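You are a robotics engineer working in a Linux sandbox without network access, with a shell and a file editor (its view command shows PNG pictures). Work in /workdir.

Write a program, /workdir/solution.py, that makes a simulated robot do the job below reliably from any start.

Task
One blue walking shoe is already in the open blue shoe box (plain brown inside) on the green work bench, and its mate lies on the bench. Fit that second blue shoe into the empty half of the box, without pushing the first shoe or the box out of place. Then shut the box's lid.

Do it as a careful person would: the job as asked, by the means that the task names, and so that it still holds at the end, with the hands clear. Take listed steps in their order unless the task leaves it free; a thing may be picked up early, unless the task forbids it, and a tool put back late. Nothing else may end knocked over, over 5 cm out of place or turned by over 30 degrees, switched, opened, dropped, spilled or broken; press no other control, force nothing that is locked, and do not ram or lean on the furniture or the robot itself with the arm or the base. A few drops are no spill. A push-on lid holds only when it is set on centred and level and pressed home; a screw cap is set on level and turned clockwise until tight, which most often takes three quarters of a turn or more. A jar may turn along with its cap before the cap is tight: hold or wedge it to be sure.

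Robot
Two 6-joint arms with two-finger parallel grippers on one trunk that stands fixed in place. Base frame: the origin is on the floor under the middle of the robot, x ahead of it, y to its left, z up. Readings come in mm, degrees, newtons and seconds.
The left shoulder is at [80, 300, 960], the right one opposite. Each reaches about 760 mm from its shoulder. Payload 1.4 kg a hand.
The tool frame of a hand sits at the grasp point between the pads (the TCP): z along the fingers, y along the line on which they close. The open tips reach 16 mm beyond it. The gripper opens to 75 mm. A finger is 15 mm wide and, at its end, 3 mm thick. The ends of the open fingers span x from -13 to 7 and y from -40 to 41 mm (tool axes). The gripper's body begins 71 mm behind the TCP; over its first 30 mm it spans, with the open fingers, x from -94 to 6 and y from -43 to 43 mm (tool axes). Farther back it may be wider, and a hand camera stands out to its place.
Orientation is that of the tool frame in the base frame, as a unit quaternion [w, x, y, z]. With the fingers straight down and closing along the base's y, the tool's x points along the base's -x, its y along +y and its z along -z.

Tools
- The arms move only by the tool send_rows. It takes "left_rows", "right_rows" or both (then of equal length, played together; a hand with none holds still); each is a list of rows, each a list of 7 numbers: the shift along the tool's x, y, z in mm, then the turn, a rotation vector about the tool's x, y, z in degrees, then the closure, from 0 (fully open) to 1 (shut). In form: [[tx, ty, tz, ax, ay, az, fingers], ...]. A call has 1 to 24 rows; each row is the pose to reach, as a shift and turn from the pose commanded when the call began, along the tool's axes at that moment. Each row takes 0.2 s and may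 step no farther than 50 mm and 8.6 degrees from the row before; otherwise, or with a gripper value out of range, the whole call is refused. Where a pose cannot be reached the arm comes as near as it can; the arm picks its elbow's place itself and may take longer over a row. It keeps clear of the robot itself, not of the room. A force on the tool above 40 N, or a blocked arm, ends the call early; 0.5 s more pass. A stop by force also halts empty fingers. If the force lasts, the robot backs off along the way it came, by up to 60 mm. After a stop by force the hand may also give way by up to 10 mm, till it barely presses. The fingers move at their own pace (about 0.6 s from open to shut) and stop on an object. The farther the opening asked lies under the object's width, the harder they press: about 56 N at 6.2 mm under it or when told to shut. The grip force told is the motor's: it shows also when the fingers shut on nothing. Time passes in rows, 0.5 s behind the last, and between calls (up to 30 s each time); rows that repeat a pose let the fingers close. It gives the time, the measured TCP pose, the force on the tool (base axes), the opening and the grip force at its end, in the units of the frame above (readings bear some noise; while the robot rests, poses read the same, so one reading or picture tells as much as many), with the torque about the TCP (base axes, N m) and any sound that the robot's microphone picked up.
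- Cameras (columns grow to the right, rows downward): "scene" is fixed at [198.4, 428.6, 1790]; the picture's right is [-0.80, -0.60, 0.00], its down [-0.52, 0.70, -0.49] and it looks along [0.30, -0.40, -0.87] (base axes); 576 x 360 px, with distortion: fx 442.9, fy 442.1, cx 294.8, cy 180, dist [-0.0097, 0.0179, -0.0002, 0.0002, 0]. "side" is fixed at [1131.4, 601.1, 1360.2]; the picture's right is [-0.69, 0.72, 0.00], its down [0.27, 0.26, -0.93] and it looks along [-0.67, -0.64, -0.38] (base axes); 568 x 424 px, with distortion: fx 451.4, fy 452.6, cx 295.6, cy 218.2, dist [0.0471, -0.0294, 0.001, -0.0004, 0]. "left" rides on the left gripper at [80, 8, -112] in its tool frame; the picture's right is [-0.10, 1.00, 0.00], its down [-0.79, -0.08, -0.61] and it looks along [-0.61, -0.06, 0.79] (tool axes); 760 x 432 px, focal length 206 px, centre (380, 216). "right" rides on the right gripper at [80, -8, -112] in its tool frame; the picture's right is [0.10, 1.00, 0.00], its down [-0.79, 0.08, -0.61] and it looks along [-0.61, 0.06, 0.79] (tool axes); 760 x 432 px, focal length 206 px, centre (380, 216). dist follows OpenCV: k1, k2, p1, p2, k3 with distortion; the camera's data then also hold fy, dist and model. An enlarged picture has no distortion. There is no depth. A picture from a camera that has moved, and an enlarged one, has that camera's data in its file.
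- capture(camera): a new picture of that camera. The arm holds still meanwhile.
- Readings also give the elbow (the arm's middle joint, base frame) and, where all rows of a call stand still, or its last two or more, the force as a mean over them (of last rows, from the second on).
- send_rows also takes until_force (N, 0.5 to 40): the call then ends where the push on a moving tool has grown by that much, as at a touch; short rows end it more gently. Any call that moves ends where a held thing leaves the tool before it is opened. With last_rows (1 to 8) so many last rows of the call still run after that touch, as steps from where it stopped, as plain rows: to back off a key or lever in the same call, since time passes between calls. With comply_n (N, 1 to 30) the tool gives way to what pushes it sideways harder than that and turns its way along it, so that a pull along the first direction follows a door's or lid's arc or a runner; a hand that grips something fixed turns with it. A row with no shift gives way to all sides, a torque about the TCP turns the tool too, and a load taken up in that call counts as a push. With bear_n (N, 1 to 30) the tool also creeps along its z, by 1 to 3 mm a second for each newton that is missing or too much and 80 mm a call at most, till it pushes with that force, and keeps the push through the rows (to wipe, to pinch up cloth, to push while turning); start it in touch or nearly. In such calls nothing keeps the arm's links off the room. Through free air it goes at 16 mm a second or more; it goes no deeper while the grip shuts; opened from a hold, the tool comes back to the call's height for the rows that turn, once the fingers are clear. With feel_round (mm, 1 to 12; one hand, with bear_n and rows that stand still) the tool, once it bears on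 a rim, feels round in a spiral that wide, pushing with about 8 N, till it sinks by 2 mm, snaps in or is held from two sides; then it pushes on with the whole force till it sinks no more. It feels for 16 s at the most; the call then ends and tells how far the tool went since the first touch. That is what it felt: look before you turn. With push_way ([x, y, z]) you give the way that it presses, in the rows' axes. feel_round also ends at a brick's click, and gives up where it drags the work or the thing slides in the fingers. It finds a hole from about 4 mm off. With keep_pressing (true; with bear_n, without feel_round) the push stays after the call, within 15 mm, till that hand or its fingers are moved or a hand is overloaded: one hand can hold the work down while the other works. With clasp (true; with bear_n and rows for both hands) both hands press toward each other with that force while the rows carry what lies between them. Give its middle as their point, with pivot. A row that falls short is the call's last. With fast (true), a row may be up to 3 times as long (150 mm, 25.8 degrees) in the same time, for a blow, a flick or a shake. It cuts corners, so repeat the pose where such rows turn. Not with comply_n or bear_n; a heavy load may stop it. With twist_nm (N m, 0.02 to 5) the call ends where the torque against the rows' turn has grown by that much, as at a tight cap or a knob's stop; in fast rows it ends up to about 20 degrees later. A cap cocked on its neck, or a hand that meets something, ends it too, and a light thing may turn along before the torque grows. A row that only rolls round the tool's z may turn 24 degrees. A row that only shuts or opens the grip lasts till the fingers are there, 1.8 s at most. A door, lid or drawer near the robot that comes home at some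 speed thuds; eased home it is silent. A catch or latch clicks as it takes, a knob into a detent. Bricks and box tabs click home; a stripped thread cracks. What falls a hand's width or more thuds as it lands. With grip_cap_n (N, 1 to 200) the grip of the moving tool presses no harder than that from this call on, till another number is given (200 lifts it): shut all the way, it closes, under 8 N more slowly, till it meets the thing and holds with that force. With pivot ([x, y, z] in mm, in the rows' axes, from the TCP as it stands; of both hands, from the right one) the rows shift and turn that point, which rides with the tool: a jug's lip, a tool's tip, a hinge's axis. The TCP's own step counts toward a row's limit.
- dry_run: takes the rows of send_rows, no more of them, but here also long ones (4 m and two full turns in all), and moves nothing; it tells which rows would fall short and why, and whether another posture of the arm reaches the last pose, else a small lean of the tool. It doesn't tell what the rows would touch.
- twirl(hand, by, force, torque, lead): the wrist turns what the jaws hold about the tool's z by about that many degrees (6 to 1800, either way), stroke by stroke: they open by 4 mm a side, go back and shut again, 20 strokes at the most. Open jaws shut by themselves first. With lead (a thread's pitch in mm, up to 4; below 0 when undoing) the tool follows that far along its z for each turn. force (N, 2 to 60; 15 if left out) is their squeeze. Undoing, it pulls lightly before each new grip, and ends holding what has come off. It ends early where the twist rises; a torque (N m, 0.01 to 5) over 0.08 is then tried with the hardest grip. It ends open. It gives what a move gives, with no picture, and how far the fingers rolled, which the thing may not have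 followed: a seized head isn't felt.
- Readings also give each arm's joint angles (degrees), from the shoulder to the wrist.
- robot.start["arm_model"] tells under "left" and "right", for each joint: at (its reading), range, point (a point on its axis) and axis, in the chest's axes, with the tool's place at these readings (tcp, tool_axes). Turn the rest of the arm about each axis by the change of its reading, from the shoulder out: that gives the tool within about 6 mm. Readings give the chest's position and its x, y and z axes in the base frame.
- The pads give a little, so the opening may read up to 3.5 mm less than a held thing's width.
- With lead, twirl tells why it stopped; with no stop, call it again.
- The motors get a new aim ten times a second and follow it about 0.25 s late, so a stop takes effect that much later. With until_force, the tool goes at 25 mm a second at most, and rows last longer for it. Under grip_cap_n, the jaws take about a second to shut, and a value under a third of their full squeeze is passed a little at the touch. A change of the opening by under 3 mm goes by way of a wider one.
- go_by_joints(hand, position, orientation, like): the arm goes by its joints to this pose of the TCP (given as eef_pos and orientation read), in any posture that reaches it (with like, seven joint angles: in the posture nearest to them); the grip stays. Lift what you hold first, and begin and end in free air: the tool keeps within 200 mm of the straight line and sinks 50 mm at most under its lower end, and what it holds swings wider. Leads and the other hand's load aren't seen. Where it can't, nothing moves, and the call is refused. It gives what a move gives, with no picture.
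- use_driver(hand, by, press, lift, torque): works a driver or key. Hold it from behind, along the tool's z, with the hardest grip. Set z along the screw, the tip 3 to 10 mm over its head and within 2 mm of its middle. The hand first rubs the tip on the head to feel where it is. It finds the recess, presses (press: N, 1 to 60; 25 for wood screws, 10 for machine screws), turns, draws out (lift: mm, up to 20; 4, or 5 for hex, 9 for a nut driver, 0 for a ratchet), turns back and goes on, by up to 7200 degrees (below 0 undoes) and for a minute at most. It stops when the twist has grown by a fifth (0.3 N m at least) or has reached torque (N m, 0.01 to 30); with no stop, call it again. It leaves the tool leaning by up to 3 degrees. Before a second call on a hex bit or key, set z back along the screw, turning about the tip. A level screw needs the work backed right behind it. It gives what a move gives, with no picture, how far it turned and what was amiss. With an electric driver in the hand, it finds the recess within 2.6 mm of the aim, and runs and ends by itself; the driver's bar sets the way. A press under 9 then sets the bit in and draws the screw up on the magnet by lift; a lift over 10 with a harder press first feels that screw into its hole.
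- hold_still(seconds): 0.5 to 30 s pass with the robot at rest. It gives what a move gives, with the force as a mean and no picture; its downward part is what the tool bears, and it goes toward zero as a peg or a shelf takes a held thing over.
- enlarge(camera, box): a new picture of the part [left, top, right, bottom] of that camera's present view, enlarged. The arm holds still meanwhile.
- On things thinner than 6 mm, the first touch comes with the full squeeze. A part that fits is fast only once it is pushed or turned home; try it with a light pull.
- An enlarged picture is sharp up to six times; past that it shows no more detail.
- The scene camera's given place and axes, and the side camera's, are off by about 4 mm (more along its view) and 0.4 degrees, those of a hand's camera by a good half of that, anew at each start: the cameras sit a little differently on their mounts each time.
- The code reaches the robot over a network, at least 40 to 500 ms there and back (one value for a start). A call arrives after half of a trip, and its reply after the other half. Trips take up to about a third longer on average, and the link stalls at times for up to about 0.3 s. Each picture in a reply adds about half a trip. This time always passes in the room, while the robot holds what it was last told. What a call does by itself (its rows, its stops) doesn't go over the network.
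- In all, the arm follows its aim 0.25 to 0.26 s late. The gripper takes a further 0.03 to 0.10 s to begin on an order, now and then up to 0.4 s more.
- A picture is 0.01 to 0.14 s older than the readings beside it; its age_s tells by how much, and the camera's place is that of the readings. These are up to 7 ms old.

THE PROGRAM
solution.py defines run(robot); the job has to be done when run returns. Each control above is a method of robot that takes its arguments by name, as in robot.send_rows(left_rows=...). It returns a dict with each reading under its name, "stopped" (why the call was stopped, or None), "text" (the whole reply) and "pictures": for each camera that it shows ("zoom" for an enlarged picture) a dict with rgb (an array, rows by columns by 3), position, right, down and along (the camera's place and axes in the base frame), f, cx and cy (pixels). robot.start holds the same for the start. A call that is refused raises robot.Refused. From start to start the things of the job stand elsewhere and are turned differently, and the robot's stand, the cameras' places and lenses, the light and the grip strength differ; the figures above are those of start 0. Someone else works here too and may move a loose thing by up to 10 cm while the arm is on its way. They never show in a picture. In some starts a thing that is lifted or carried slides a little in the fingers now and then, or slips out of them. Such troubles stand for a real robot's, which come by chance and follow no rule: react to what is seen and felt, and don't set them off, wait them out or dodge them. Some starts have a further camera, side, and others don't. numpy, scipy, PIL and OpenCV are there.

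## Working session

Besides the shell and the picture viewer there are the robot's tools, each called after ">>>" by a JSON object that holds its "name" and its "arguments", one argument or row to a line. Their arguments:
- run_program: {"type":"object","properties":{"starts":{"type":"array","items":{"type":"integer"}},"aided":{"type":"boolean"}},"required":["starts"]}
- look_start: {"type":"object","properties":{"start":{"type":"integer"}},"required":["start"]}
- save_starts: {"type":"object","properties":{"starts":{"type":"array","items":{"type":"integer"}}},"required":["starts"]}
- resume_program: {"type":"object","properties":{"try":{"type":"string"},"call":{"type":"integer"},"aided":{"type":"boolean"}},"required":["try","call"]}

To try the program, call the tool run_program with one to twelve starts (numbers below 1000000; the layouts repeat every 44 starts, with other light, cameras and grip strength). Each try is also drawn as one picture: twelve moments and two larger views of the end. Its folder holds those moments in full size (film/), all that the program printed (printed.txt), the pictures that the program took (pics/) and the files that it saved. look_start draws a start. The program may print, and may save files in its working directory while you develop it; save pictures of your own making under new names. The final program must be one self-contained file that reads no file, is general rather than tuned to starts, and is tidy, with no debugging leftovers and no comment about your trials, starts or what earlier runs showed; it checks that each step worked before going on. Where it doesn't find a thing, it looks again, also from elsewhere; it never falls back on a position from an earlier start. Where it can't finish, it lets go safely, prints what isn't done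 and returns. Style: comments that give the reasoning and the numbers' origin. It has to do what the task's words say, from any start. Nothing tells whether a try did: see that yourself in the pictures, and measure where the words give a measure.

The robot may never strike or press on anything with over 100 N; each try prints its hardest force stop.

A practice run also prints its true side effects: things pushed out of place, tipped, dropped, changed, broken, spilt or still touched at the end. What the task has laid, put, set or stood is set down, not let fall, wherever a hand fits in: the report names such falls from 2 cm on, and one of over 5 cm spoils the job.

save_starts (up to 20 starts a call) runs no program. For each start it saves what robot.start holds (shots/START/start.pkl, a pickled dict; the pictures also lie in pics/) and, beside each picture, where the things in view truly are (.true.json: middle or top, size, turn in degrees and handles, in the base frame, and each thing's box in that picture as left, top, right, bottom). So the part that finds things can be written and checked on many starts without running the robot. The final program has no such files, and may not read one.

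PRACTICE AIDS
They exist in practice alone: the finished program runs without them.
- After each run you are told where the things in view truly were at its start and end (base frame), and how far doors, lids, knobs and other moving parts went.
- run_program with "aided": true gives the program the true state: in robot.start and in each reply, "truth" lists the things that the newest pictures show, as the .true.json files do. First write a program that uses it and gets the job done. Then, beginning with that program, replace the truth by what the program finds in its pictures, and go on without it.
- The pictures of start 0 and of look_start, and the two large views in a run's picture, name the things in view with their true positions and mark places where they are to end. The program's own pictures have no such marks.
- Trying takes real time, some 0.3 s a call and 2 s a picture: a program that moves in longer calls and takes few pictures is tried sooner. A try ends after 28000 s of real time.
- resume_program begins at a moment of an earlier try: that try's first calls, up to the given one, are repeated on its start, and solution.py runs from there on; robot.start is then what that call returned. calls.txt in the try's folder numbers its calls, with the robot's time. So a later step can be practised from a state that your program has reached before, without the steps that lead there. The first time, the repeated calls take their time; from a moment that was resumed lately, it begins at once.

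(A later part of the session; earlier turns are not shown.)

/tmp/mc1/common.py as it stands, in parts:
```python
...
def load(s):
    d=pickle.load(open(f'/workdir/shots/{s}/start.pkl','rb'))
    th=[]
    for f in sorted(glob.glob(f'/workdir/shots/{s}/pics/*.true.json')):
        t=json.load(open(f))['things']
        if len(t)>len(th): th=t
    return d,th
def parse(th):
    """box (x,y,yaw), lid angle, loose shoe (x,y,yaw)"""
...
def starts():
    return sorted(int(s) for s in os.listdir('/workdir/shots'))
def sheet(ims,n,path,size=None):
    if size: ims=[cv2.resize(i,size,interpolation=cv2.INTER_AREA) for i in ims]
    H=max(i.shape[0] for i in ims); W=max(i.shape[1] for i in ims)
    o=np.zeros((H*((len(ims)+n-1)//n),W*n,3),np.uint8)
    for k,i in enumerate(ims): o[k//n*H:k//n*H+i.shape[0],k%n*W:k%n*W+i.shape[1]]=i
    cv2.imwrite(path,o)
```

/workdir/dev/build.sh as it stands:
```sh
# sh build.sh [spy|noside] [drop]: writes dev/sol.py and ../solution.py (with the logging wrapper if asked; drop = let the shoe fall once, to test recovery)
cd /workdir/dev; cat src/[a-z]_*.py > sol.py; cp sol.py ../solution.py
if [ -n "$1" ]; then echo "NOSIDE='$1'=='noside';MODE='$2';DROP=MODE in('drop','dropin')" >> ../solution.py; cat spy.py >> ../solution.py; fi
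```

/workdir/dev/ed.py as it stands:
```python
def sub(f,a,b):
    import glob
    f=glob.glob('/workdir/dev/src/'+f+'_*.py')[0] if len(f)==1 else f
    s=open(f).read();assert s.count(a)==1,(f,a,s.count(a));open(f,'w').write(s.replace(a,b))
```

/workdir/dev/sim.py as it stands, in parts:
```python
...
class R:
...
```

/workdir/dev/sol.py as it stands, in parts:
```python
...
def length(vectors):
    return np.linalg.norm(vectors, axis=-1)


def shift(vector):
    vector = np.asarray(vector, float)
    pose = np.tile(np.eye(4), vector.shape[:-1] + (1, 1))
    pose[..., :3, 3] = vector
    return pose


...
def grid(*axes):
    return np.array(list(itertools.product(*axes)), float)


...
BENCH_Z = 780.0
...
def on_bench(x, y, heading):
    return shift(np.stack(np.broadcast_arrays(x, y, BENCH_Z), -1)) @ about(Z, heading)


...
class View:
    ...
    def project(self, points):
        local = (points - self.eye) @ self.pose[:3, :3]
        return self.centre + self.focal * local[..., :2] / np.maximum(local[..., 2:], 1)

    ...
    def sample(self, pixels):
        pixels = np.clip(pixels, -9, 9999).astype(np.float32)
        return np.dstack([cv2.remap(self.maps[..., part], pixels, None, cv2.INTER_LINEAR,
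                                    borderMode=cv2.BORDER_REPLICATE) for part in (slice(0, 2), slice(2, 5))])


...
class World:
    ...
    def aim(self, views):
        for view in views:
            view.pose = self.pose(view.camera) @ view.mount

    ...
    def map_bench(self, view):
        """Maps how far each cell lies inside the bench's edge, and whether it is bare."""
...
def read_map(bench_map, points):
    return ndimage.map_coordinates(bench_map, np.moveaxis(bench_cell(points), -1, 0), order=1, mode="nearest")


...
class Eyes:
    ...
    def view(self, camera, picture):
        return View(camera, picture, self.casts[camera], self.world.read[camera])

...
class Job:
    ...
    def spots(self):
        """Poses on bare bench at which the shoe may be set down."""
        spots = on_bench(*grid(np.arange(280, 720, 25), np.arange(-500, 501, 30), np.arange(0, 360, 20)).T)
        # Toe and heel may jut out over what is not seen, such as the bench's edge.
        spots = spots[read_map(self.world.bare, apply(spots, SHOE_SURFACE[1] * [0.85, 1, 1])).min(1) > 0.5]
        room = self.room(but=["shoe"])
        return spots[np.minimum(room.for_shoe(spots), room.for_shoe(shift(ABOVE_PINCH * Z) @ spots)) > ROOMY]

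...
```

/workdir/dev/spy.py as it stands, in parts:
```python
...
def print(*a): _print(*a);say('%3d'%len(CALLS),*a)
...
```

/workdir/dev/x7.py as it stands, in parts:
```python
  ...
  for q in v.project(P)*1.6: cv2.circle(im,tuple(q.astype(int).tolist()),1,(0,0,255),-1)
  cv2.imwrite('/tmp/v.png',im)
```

```bash
cd /workdir/dev; export OMP_NUM_THREADS=1 OPENBLAS_NUM_THREADS=1; cat t_find.py; cat spy.py; ls ../shots | tr '\n' ' '; echo; ls ../runs | tr '\n' ' '
```

```text
from sol import *
from common import *
import time,sys
np.set_printoptions(suppress=True,precision=1,linewidth=200)
def mkworld(d):
    w=World()
    for h in SIDE:
        j=d[h+'_joint angles'];g=SIDE[h];w.postures[h]=np.array([-g*j[0],j[1],j[3],j[4],g*(j[5]-90),-g*j[6]]);w.gaps[h]=d[h+'_finger_gap']
        q=d[h+'_orientation'];T=shift(d[h+'_eef_pos']);T[:3,:3]=Rotation.from_quat(q,scalar_first=True).as_matrix();w.read[h]=T
    return w
def err(T,g): return np.array([*(T[:2,3]-g[:2]),(heading_of(T)-g[2]+180)%360-180])
if __name__=='__main__':
  for s in (list(map(int,sys.argv[2:])) or starts()):
   o=''
   for cs in sys.argv[1].split('/'):
    d,th=load(s); b,l,g=parse(th); w=mkworld(d);vs=[]
    for c in cs.split(','):
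        p=d['pictures'][c]; w.read[c]=shift(p['position']);vs.append(View(c,p,colour_cast(p),w.read[c]))
    f=w.find_box(vs);f2=w.find_shoe(vs)
    e=err(w.pose('box'),b);e2=err(w.pose('shoe'),g) if 'shoe' in w.own else np.full(3,999)
    o+=' | box %.0fmm %.0fd lid%+.0f %.2f shoe %.0fmm %.0fd %.2f'%(length(e[:2]),e[2],w.lid_angle-l,agreement(f,'box'),length(e2[:2]),e2[2],agreement(f2,'shoe'))
   print(s,s%44,b.round().astype(int),o,flush=True)


# ---- dev only ----
import pickle, time, copy
np.set_printoptions(suppress=True, precision=1, linewidth=200)
DBG=open('dbg.txt','w')
_print=print
def say(*a): _print(*a,file=DBG,flush=True)
def print(*a): _print(*a);say('%3d'%len(CALLS),*a)
LOG=[];CALLS=[];TRUTH={}
class Spy:
    def __init__(s,r):
        s.r=r;s.start=r.start;s.Refused=r.Refused;s.t(r.start)
        if NOSIDE: s.start=dict(r.start);s.start['pictures']={k:v for k,v in r.start['pictures'].items() if k!='side'}
    def t(s,o):
        if o.get('truth'): TRUTH.setdefault('all',[]).append(o['truth'])
    def __getattr__(s,n):
        def f(**k):
            o=getattr(s.r,n)(**k);s.t(o)
            CALLS.append((n,k,{a:b for a,b in o.items() if a not in('pictures',)}))
            if 'heard' in o['text']: say('#',len(CALLS),[l for l in o['text'].split('\n') if 'heard' in l])
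            return o
        return f
_vi=View.__init__
def vi(s,camera,picture,cast,carrier):
    if MODE=='blind' and camera not in SIDE:
        _vi(s,camera,picture,cast,carrier);t=min((t for t in TRUTH['all'][0] if t['name']=='walking shoe'),key=lambda t:t['centre'][2])
        P=apply(about(Z,np.arange(0,360,20)),[[165,0,-40],[165,0,40]]).reshape(-1,3)+t['centre'];picture=dict(picture)
        picture['rgb']=cv2.fillConvexPoly(np.array(picture['rgb'],order='C'),cv2.convexHull(s.project(P).astype(np.int32)),(70,45,30))
    _vi(s,camera,picture,cast,carrier);p=dict(picture);p['rgb']=cv2.imencode('.png',np.ascontiguousarray(p['rgb']))[1];s.raw=(camera,p,cast,carrier)
View.__init__=vi
def truths():
    box=None;sh={};lid=None
    for th in TRUTH.get('all',[])[-6:]:
        for t in th:
            if t['name']=='blue shoe box' and 'centre' in t: box=t
            if t['name'].endswith('box lid'): lid=t['now']
        s=[t for t in th if t['name']=='walking shoe']
        if len(s)>=len(sh): sh=s
    return box,lid,sh
def report(w,tag,found=None):
    box,lid,sh=truths();o='%3d %s'%(len(CALLS),tag)
    if box and 'box' in w.own:
        B=on_bench(*box['centre'][:2],box['yaw']);E=inverse(B)@w.pose('box');o+=' box%s lid%+.0f'%(np.r_[(w.pose('box')-B)[:2,3],heading_of(E)],w.lid_angle-(lid or 0))
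        if 'shoe' in w.own and sh:
            S=inverse(w.pose('box'))@w.pose('shoe');c=apply(S,[[0,0,39]])[0]
            t=min(sh,key=lambda t:length(apply(inverse(B),[t['centre']])[0]-c));tc=apply(inverse(B),[t['centre']])[0]
            o+=' shoe%s'%np.r_[c-tc,(heading_of(S)-t['yaw']+box['yaw']+180)%360-180,tilt_of(S)-t['tilt']]
    if found: o+=' '+' '.join('%s.%s=%.2f/%d'%(c[:2],n[:2],p.mean(),len(p)) for (c,n),p in found.items() if n in('box','shoe') and len(p)>9)
    say(o)
_fit=World.fit
def fit(w,views):
    st=copy.deepcopy({k:getattr(w,k) for k in('own','read','postures','gaps','carrier')});f=_fit(w,views)
    if not(LOG and LOG[-1]['ids']==[id(v) for v in views] and LOG[-1]['call']==len(CALLS)):
        LOG.append(dict(call=len(CALLS),ids=[id(v) for v in views],state=st,views=[v.raw for v in views],truth=truths()))
    LOG[-1]['after']=dict(w.own)
    return f
World.fit=fit
_look=Job.look
def look(s,*a,**k):
    f=_look(s,*a,**k);report(s.world,'look',f);return f
Job.look=look
_send=Arms.send
def send(s,hand,aims):
    try:_send(s,hand,aims)
    finally: CALLS[-1][2].update(aim=s.aims[hand],hand=hand,q=s.world.postures[hand],held=s.world.carrier.get('shoe'),shoe=s.world.own.get('shoe'))
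Arms.send=send
def kind_of(p):
    k,l=np.argwhere(np.abs(PINCHES-p).max((2,3))<1e-6)[0];return str(HOLD_KINDS[k].astype(int).tolist()+[LEANS[l]]).replace(' ','')
if DROP:
    _pib=Job.put_in_box
    def pib(s):
        if getattr(s,'dropped',0): return _pib(s)
        s.dropped=1;h=s.holder;rng=np.random.default_rng(int(abs(s.world.read['scene'][0,3])*10));room=s.room(h);side=rng.random()<.35
        for _ in range(20000):
            if side:
                g=shift([*rng.uniform(-100,100,2),0])@s.taken_from@about(Z,rng.uniform(-50,50))@about(X,rng.choice([-1,1])*75);g=shift((50-height_of(g))*Z)@g
            else:
                g=s.world.pose('box')@shift([rng.uniform(-110,110),rng.uniform(-130,10),0])@about(Z,rng.uniform(-35,35)+180*rng.integers(2))@about(X,rng.uniform(-20,20));g=shift((140-height_of(g))*Z)@g
            q=posture_for(h,g@inverse(s.hold()))
            if slack_of(q)>5 and room.for_arm(h,q,7)>25 and room.for_shoe(g)>25 and read_map(s.world.inside,place_of(g)[None])[0]>110: break
        else: q=posture_for(h,s.way_down(s.goals())[0])
        if MODE=='dropin': q=posture_for(h,s.way_down(s.goals())[0])
        s.go(h,q);s.arms.rest();s.arms.grip(h,30);s.arms.grip(h,0);raise Trouble('DEV DROP')
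    Job.put_in_box=pib
if MODE=='pinch':
    def work(s):
        s.search('box');s.search('shoe');s.survey('box','first shoe','shoe');w=s.world;w.map_bench(s.eyes.whole(['scene'])[0]);done=set()
        _g=Arms.grip
        def grip(a,hand,gap):
            if gap==0: say('   at',(inverse(w.pose('shoe'))@w.pose(hand))[:3,3]-s.pin[:3,3],'lead',a.lead(hand))
            _g(a,hand,gap)
        Arms.grip=grip
        for _ in range(9):
            c=np.array([pinch_cost(s.room(but=['shoe']),h,w.pose('shoe'),PINCHES[:,:2]) for h in SIDE]);c=np.maximum(c,c[...,:1])
            new=lambda k,l:(HOLD_KINDS[k,2] in(0,50,52))*2+(HOLD_KINDS[k,3] not in(-72,-52))+l*.6
            opts=[(new(k,l)+w.random.random()*1.5-sum(d[0]==k%(len(HOLDS)//2) for d in done),h,k,l) for h,k,l in np.argwhere(c<1.5) if (k%(len(HOLDS)//2),l) not in done]
            if not opts: break
            _,h,k,l=max(opts);done.add((k%(len(HOLDS)//2),l));h=list(SIDE)[h];s.pin=PINCHES[k,l];say('PINCH',h,kind_of(s.pin))
            if travel(w.postures[OTHER[h]],PARKED[OTHER[h]])>60: s.park()
            try:
                s.take(Route(0,h,s.pin,HOLDS[k],None),ABOVE_PINCH);E=inverse(w.own['shoe'])
                say('   held',E[:3,3]-PINCHES[k,0,:3,3],turn_of(E@HOLDS[k]),w.gaps[h])
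            except Trouble as t: say('   TROUBLE',t)
            s.free_hands();s.look(['shoe'],hand=h)
    Job.work=work
_br=best_route
def best_route(*a):
    r=_br(*a);say('route %.1f'%r.cost,r.hand,r.hand and kind_of(r.pinch),None if r.stop is None else (r.stop[:2,3],round(heading_of(r.stop))),len(a[3]));return r
_run=run
def run(robot):
    t=time.process_time()
    try:_run(Spy(robot))
    finally:
        pickle.dump((LOG,CALLS),open('log.pkl','wb'));say('cpu %.0f calls %d'%(time.process_time()-t,len(CALLS)))
0 1 10 11 12 13 14 15 16 17 176004 18 19 2 20 21 22 220005 23 24 25 26 264006 27 28 29 3 30 308007 31 352008 396009 4 4400 44001 440010 484011 5 528012 572013 6 616014 660015 7 704016 748017 8 836019 88002 9 
003_start24 003_start3 003_start7 004_start7 005_start7 006_start7 007_start7 008_start0 008_start13 008_start2 008_start3 008_start4 008_start6 009_start0 009_start17 009_start2 009_start4 009_start6 010_start0 010_start1 010_start10 010_start16 010_start19 010_start20 010_start26 010_start5 010_start8 010_start9 011_start11 011_start12 011_start19 011_start21 011_start23 011_start27 011_start28 011_start30 012_start14 012_start15 012_start18 012_start22 012_start24 012_start25 012_start29 012_start31 012_start44 012_start63 013_start51 013_start52 013_start53 013_start54 013_start55 013_start56 015_start352008 015_start572013 015_start748017 016_start51 016_start53 016_start616014 016_start88002 017_start51 017_start616014 017_start88002 018_start104 018_start105 018_start112 018_start118 018_start90 018_start94 019_start46 019_start49 019_start53 019_start60 019_start68 019_start74 020_start118 020_start132 020_start138 020_start148 020_start153 020_start160 020_start162 021_start177 021_start179 021_start180 021_start189 021_start191 021_start193 021_start196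 021_start198 021_start199 021_start202 021_start203 021_start205 022_start32 022_start33 022_start34 022_start35 022_start36 022_start37 022_start38 022_start39 022_start40 022_start41 022_start42 022_start43 023_start76 023_start78 023_start80 023_start82 023_start83 023_start85 023_start87 023_start88 
```

>>> {"name": "save_starts", "arguments": {
  "starts": [88]
}}

```text
shots/88: start.pkl, pics/000_scene.true.json, pics/000_right.true.json, pics/000_left.true.json, pics/000_side.true.json
```

```bash
cd /workdir/dev; export OMP_NUM_THREADS=1 OPENBLAS_NUM_THREADS=1; cat > t_bench.py <<'E'
"""Top views of the bench with the mapped bare cells: t_bench.py [starts]"""
from sim import *
def world_of(s):
    d,th=load(s);b,l,g=parse(th);r=R();r.start=d;J=Job(r);w=J.world
    w.own['box']=on_bench(*b);w.lid_angle=l;w.own['first shoe']=shift([3,53,4]);w.own['shoe']=on_bench(*g)
    return d,J,w
if __name__=='__main__':
  ims=[]
  for s in (list(map(int,sys.argv[1:])) or starts()):
    d,J,w=world_of(s);v=J.eyes.at_start['scene'];w.map_bench(v)
    P=grid(np.arange(100,950,3.3),np.arange(-750,750,3.3),[BENCH_Z]).reshape(258,455,3)
    im=cv2.remap(np.ascontiguousarray(d['pictures']['scene']['rgb'][...,::-1]),v.project(P).astype(np.float32),None,cv2.INTER_LINEAR)
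    m=(read_map(w.bare,P)>.5).astype(np.uint8)
    cv2.drawContours(im,cv2.findContours(m,cv2.RETR_LIST,cv2.CHAIN_APPROX_NONE)[0],-1,(0,0,255),1)
    im=np.ascontiguousarray(im[::-1,::-1]);cv2.putText(im,'%d: %d'%(s,len(J.spots())),(5,18),0,.6,(0,255,255),2);ims.append(im)
  sheet(ims,4,'/tmp/v.png')
E
python t_bench.py 88 0 4400 1 2 3 4 5 6 7 8 9 10 11 12 13
```

```text
(no output)
```

View /tmp/v.png

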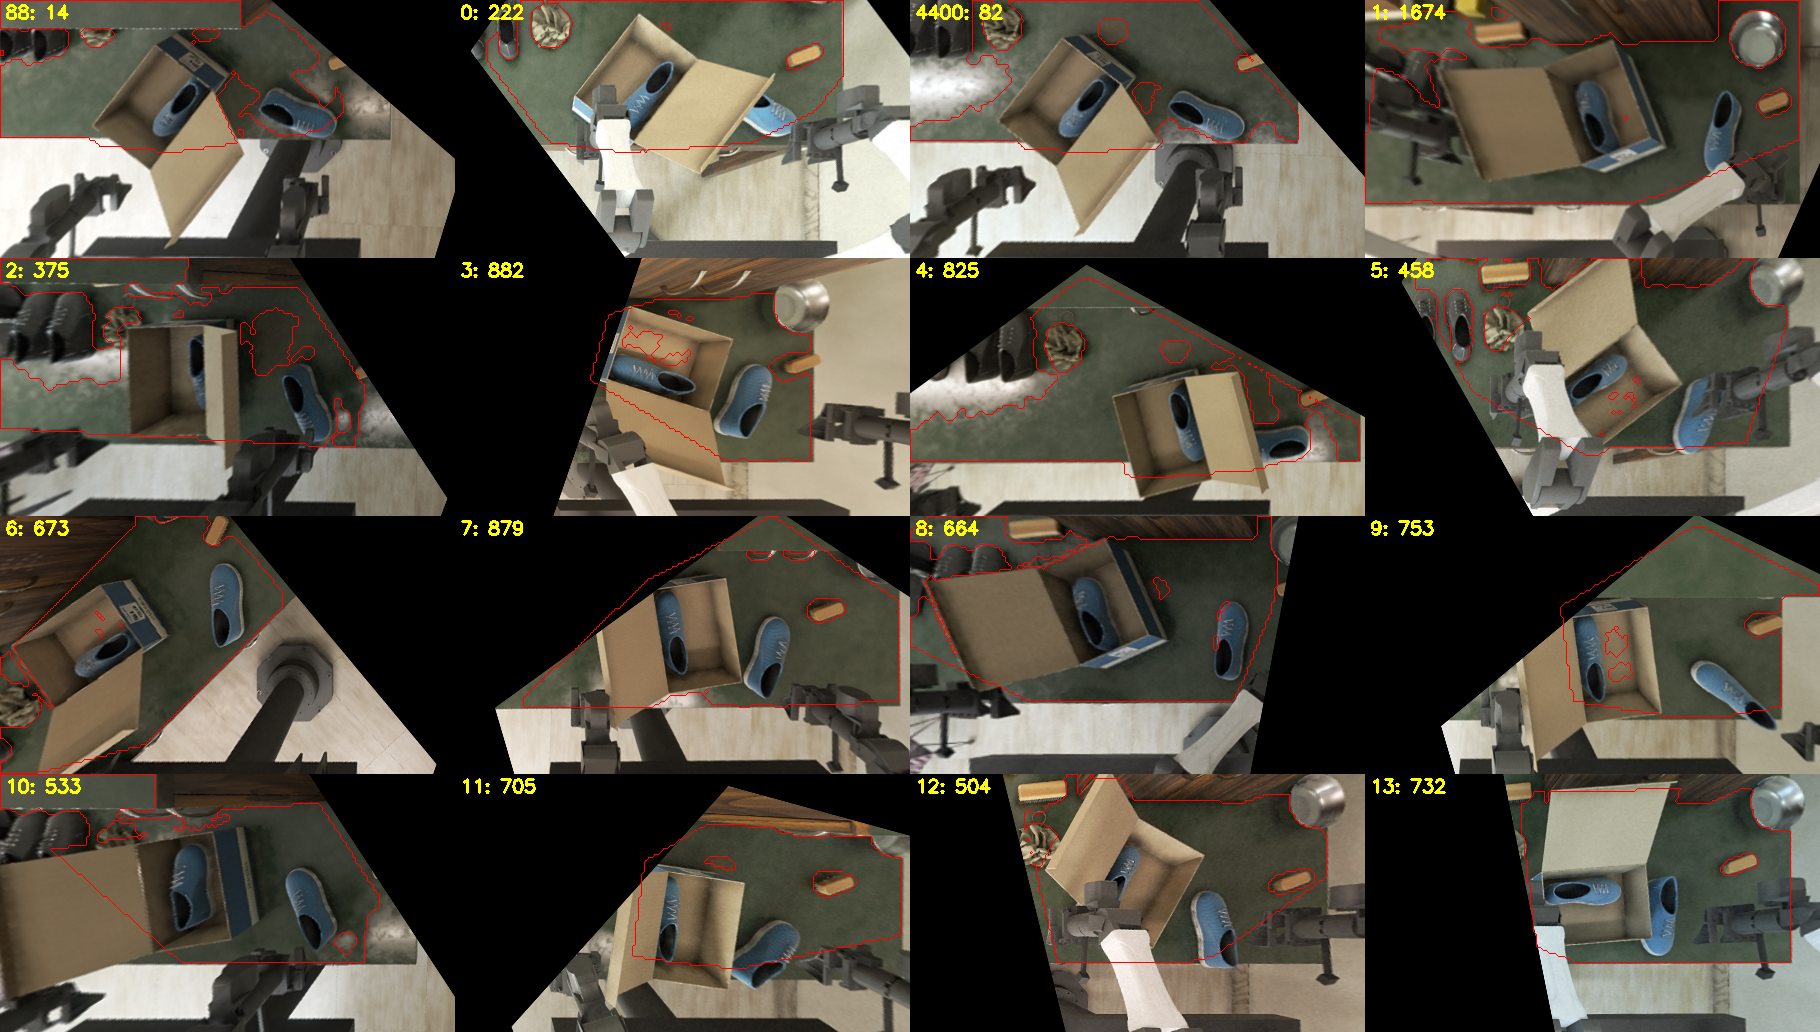

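```bash
cd /workdir/dev; export OMP_NUM_THREADS=1 OPENBLAS_NUM_THREADS=1; cat > x8.py <<'E'
from t_bench import *
ims=[]
for s in map(int,sys.argv[1:]):
    d,J,w=world_of(s);v=J.eyes.at_start['scene'];w.aim([v])
    P=grid(np.arange(100,950,3.3),np.arange(-750,750,3.3),[BENCH_Z]).reshape(258,455,3)
    im=cv2.remap(np.ascontiguousarray(d['pictures']['scene']['rgb'][...,::-1]),v.project(P).astype(np.float32),None,cv2.INTER_LINEAR)
    M=v.sample(v.project(P));br,gr,li=M[...,2],M[...,3]/1.5,M[...,4]*2
    g=gr-np.maximum(br,0)
    e=np.sqrt(sum(ndimage.gaussian_gradient_magnitude(c,1.0)**2 for c in(br,gr,li)))*3
    print(s,J.eyes.casts['scene']*100)
    cm=lambda a:cv2.applyColorMap(np.clip(a*255,0,255).astype(np.uint8),cv2.COLORMAP_JET)
    ims+=[np.ascontiguousarray(i[::-1,::-1]) for i in(im,cm(g/.3+.5),cm((gr-br/2)/.3+.5),cm(e/.4))]
sheet(ims,4,'/tmp/v.png')
E
python x8.py 88 4400 2 4 8
```

```text
88 [-7. -1.  0.]
4400 [-8. -1.  0.]
2 [-10.  -1.   0.]
4 [-15.  -3.   0.]
8 [-4. -0.  0.]
```

View /tmp/v.png

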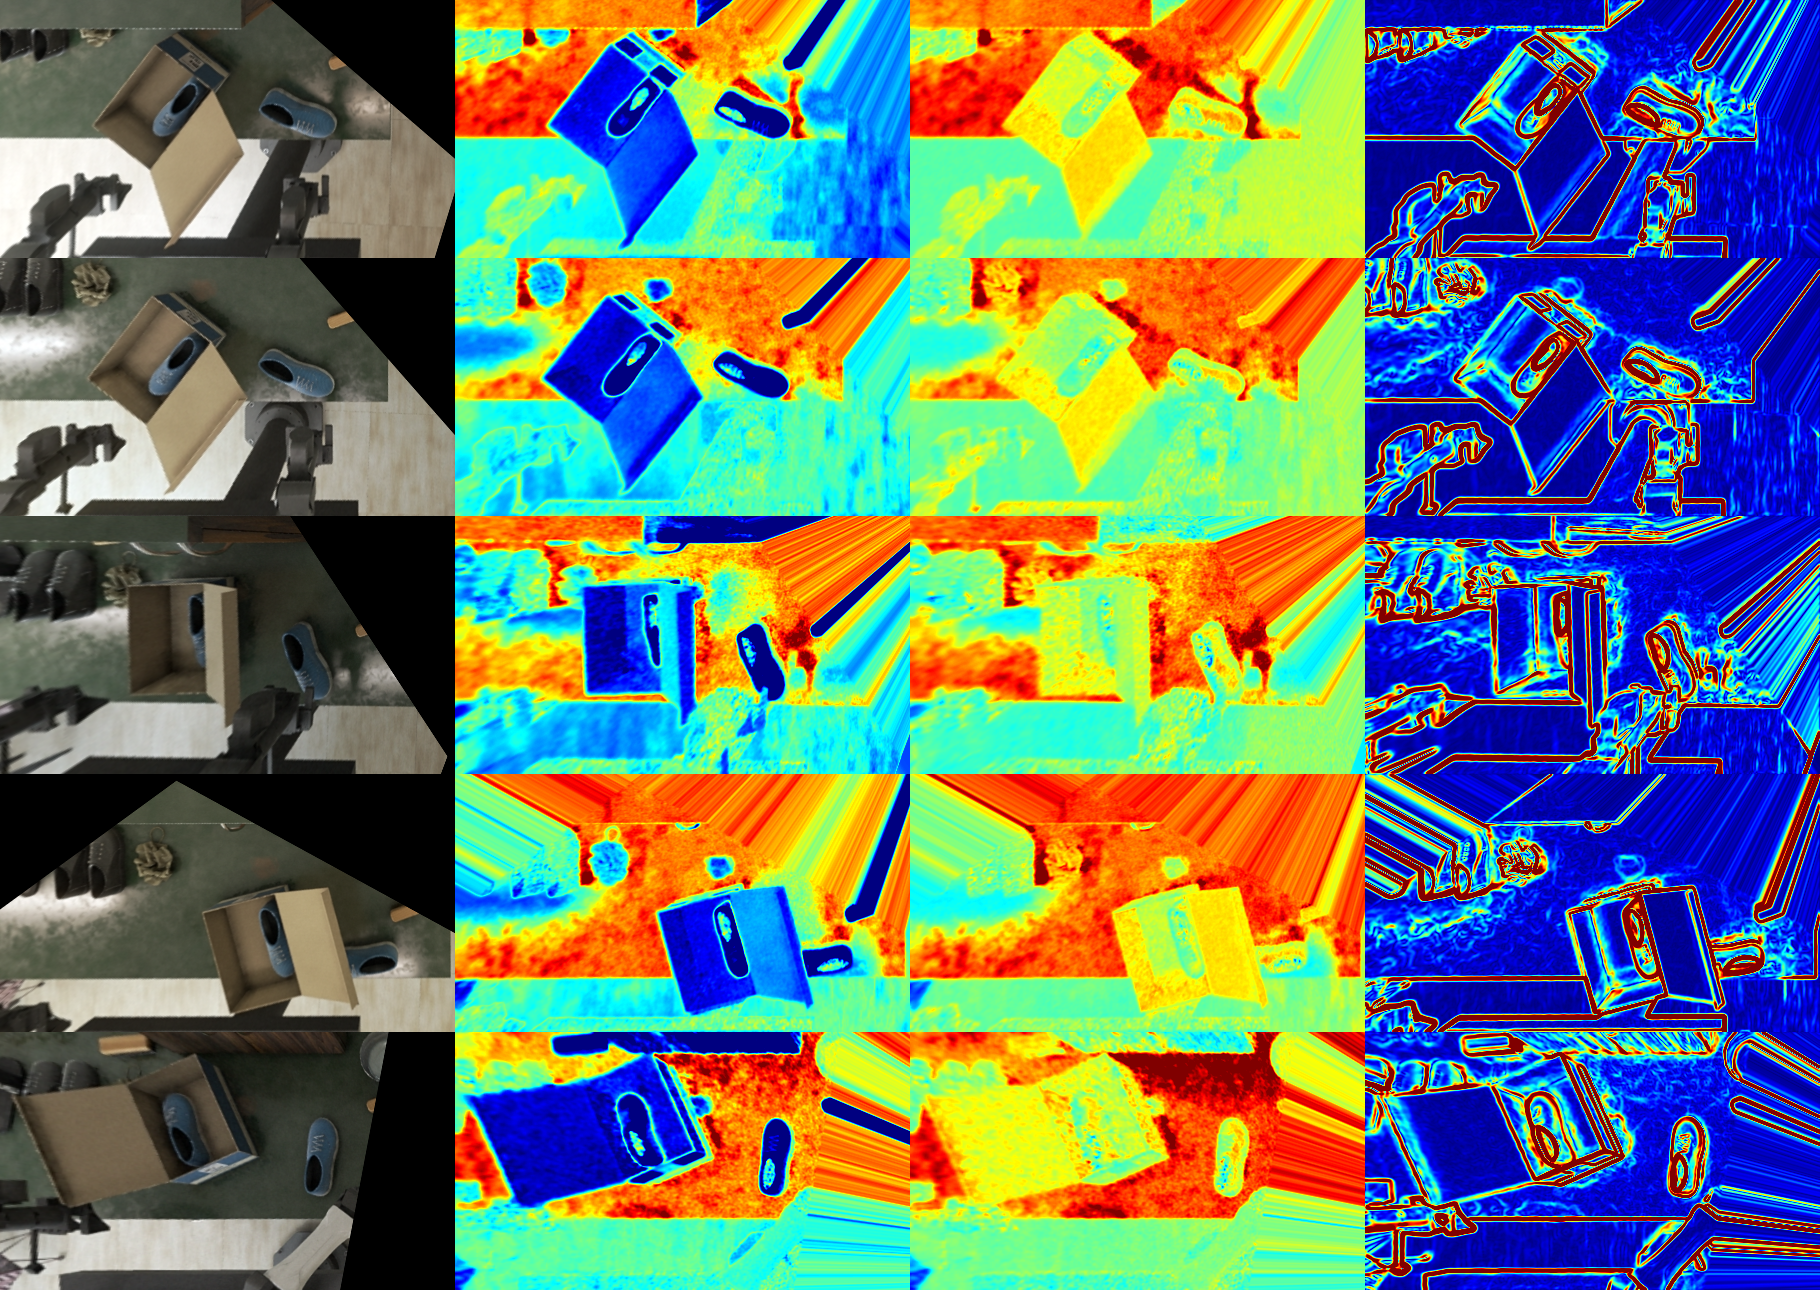

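```bash
cd /workdir/dev; export OMP_NUM_THREADS=1 OPENBLAS_NUM_THREADS=1; python - <<'E'
from ed import sub
sub('d','''        pixels = view.project(points)
        blue_red, green_red = np.moveaxis(view.sample(pixels.reshape(*shape, 2))[..., 2:4] / [1, 1.5], -1, 0)
        green = ndimage.median_filter(green_red - np.maximum(blue_red, 0), 3) > 0.025
''','''        hues = view.sample(view.project(points).reshape(*shape, 2))[..., 2:]
        blue_red, green_red = hues[..., 0], hues[..., 1] / 1.5
        green = ndimage.median_filter(green_red - np.maximum(blue_red, 0) / 2, 3) > 0.03      # grey gives 0
''')
sub('d','''        self.bare = 1.0 * (top & (green | hidden))
''','''        # Sheen washes the green out, but only by degrees, whereas a thing that lies there has a sharp outline.
        smooth = length(ndimage.morphological_gradient(hues, size=(2, 2, 1))) < 0.1
        sheen = ndimage.binary_propagation(green & smooth & ~hidden, mask=smooth & ~hidden)
        self.bare = 1.0 * (top & (green | sheen | hidden))
''')
E
sh build.sh; python t_bench.py 88 0 4400 1 2 3 4 5 6 7 8 9 10 11 12 13
```

```text
(no output)
```

View /tmp/v.png

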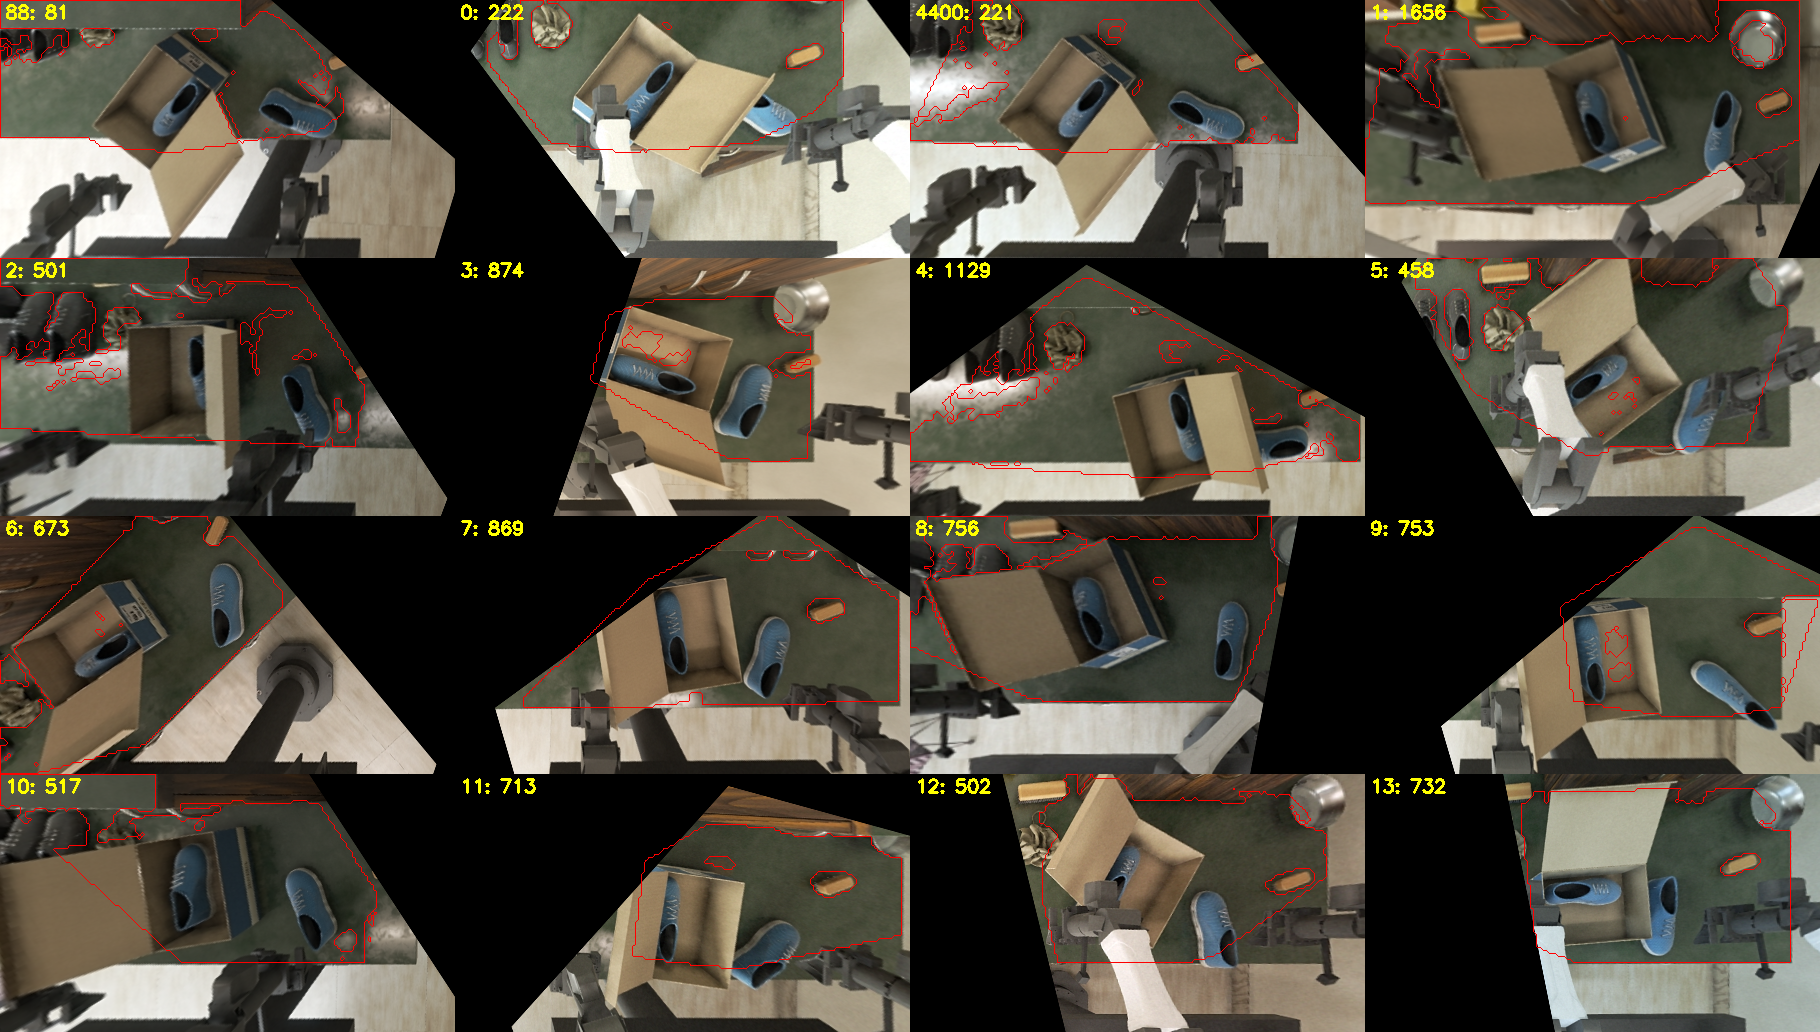

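```bash
cd /workdir/dev; export OMP_NUM_THREADS=1 OPENBLAS_NUM_THREADS=1; python - <<'E'
from ed import sub
sub('d','''        known = np.argwhere(ndimage.binary_opening(green & ~hidden, np.ones((4, 4))))
''','''        known = ndimage.binary_opening(green & ~hidden, np.ones((4, 4)))
''')
sub('d','''np.concatenate([known, *map(bench_cell, feet)])''','''np.concatenate([np.argwhere(known), *map(bench_cell, feet)])''')
sub('d','''        sheen = ndimage.binary_propagation(green & smooth & ~hidden, mask=smooth & ~hidden)
        self.bare = 1.0 * (top & (green | sheen | hidden))
''','''        sheen = ndimage.binary_propagation(ndimage.binary_erosion(known, iterations=2), mask=smooth & ~hidden)
        littered = ndimage.binary_opening(~(top & (green | sheen | hidden)), np.ones((3, 3)))
        self.bare = 1.0 * (top & ~littered)
''')
E
sh build.sh; python t_bench.py 88 0 4400 1 2 3 4 5 6 7 8 9 10 11 12 13; cp /tmp/v.png /tmp/v1.png;  python t_bench.py 14 15 16 17 18 19 20 21 22 23 24 25 26 27 28 29 30 31; cp /tmp/v.png /tmp/v2.png; python t_bench.py 44001 88002 176004 220005 264006 308007 352008 396009 440010 484011 528012 572013 616014 660015 704016 748017 836019; cp /tmp/v.png /tmp/v3.png
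```

```text
(no output)
```

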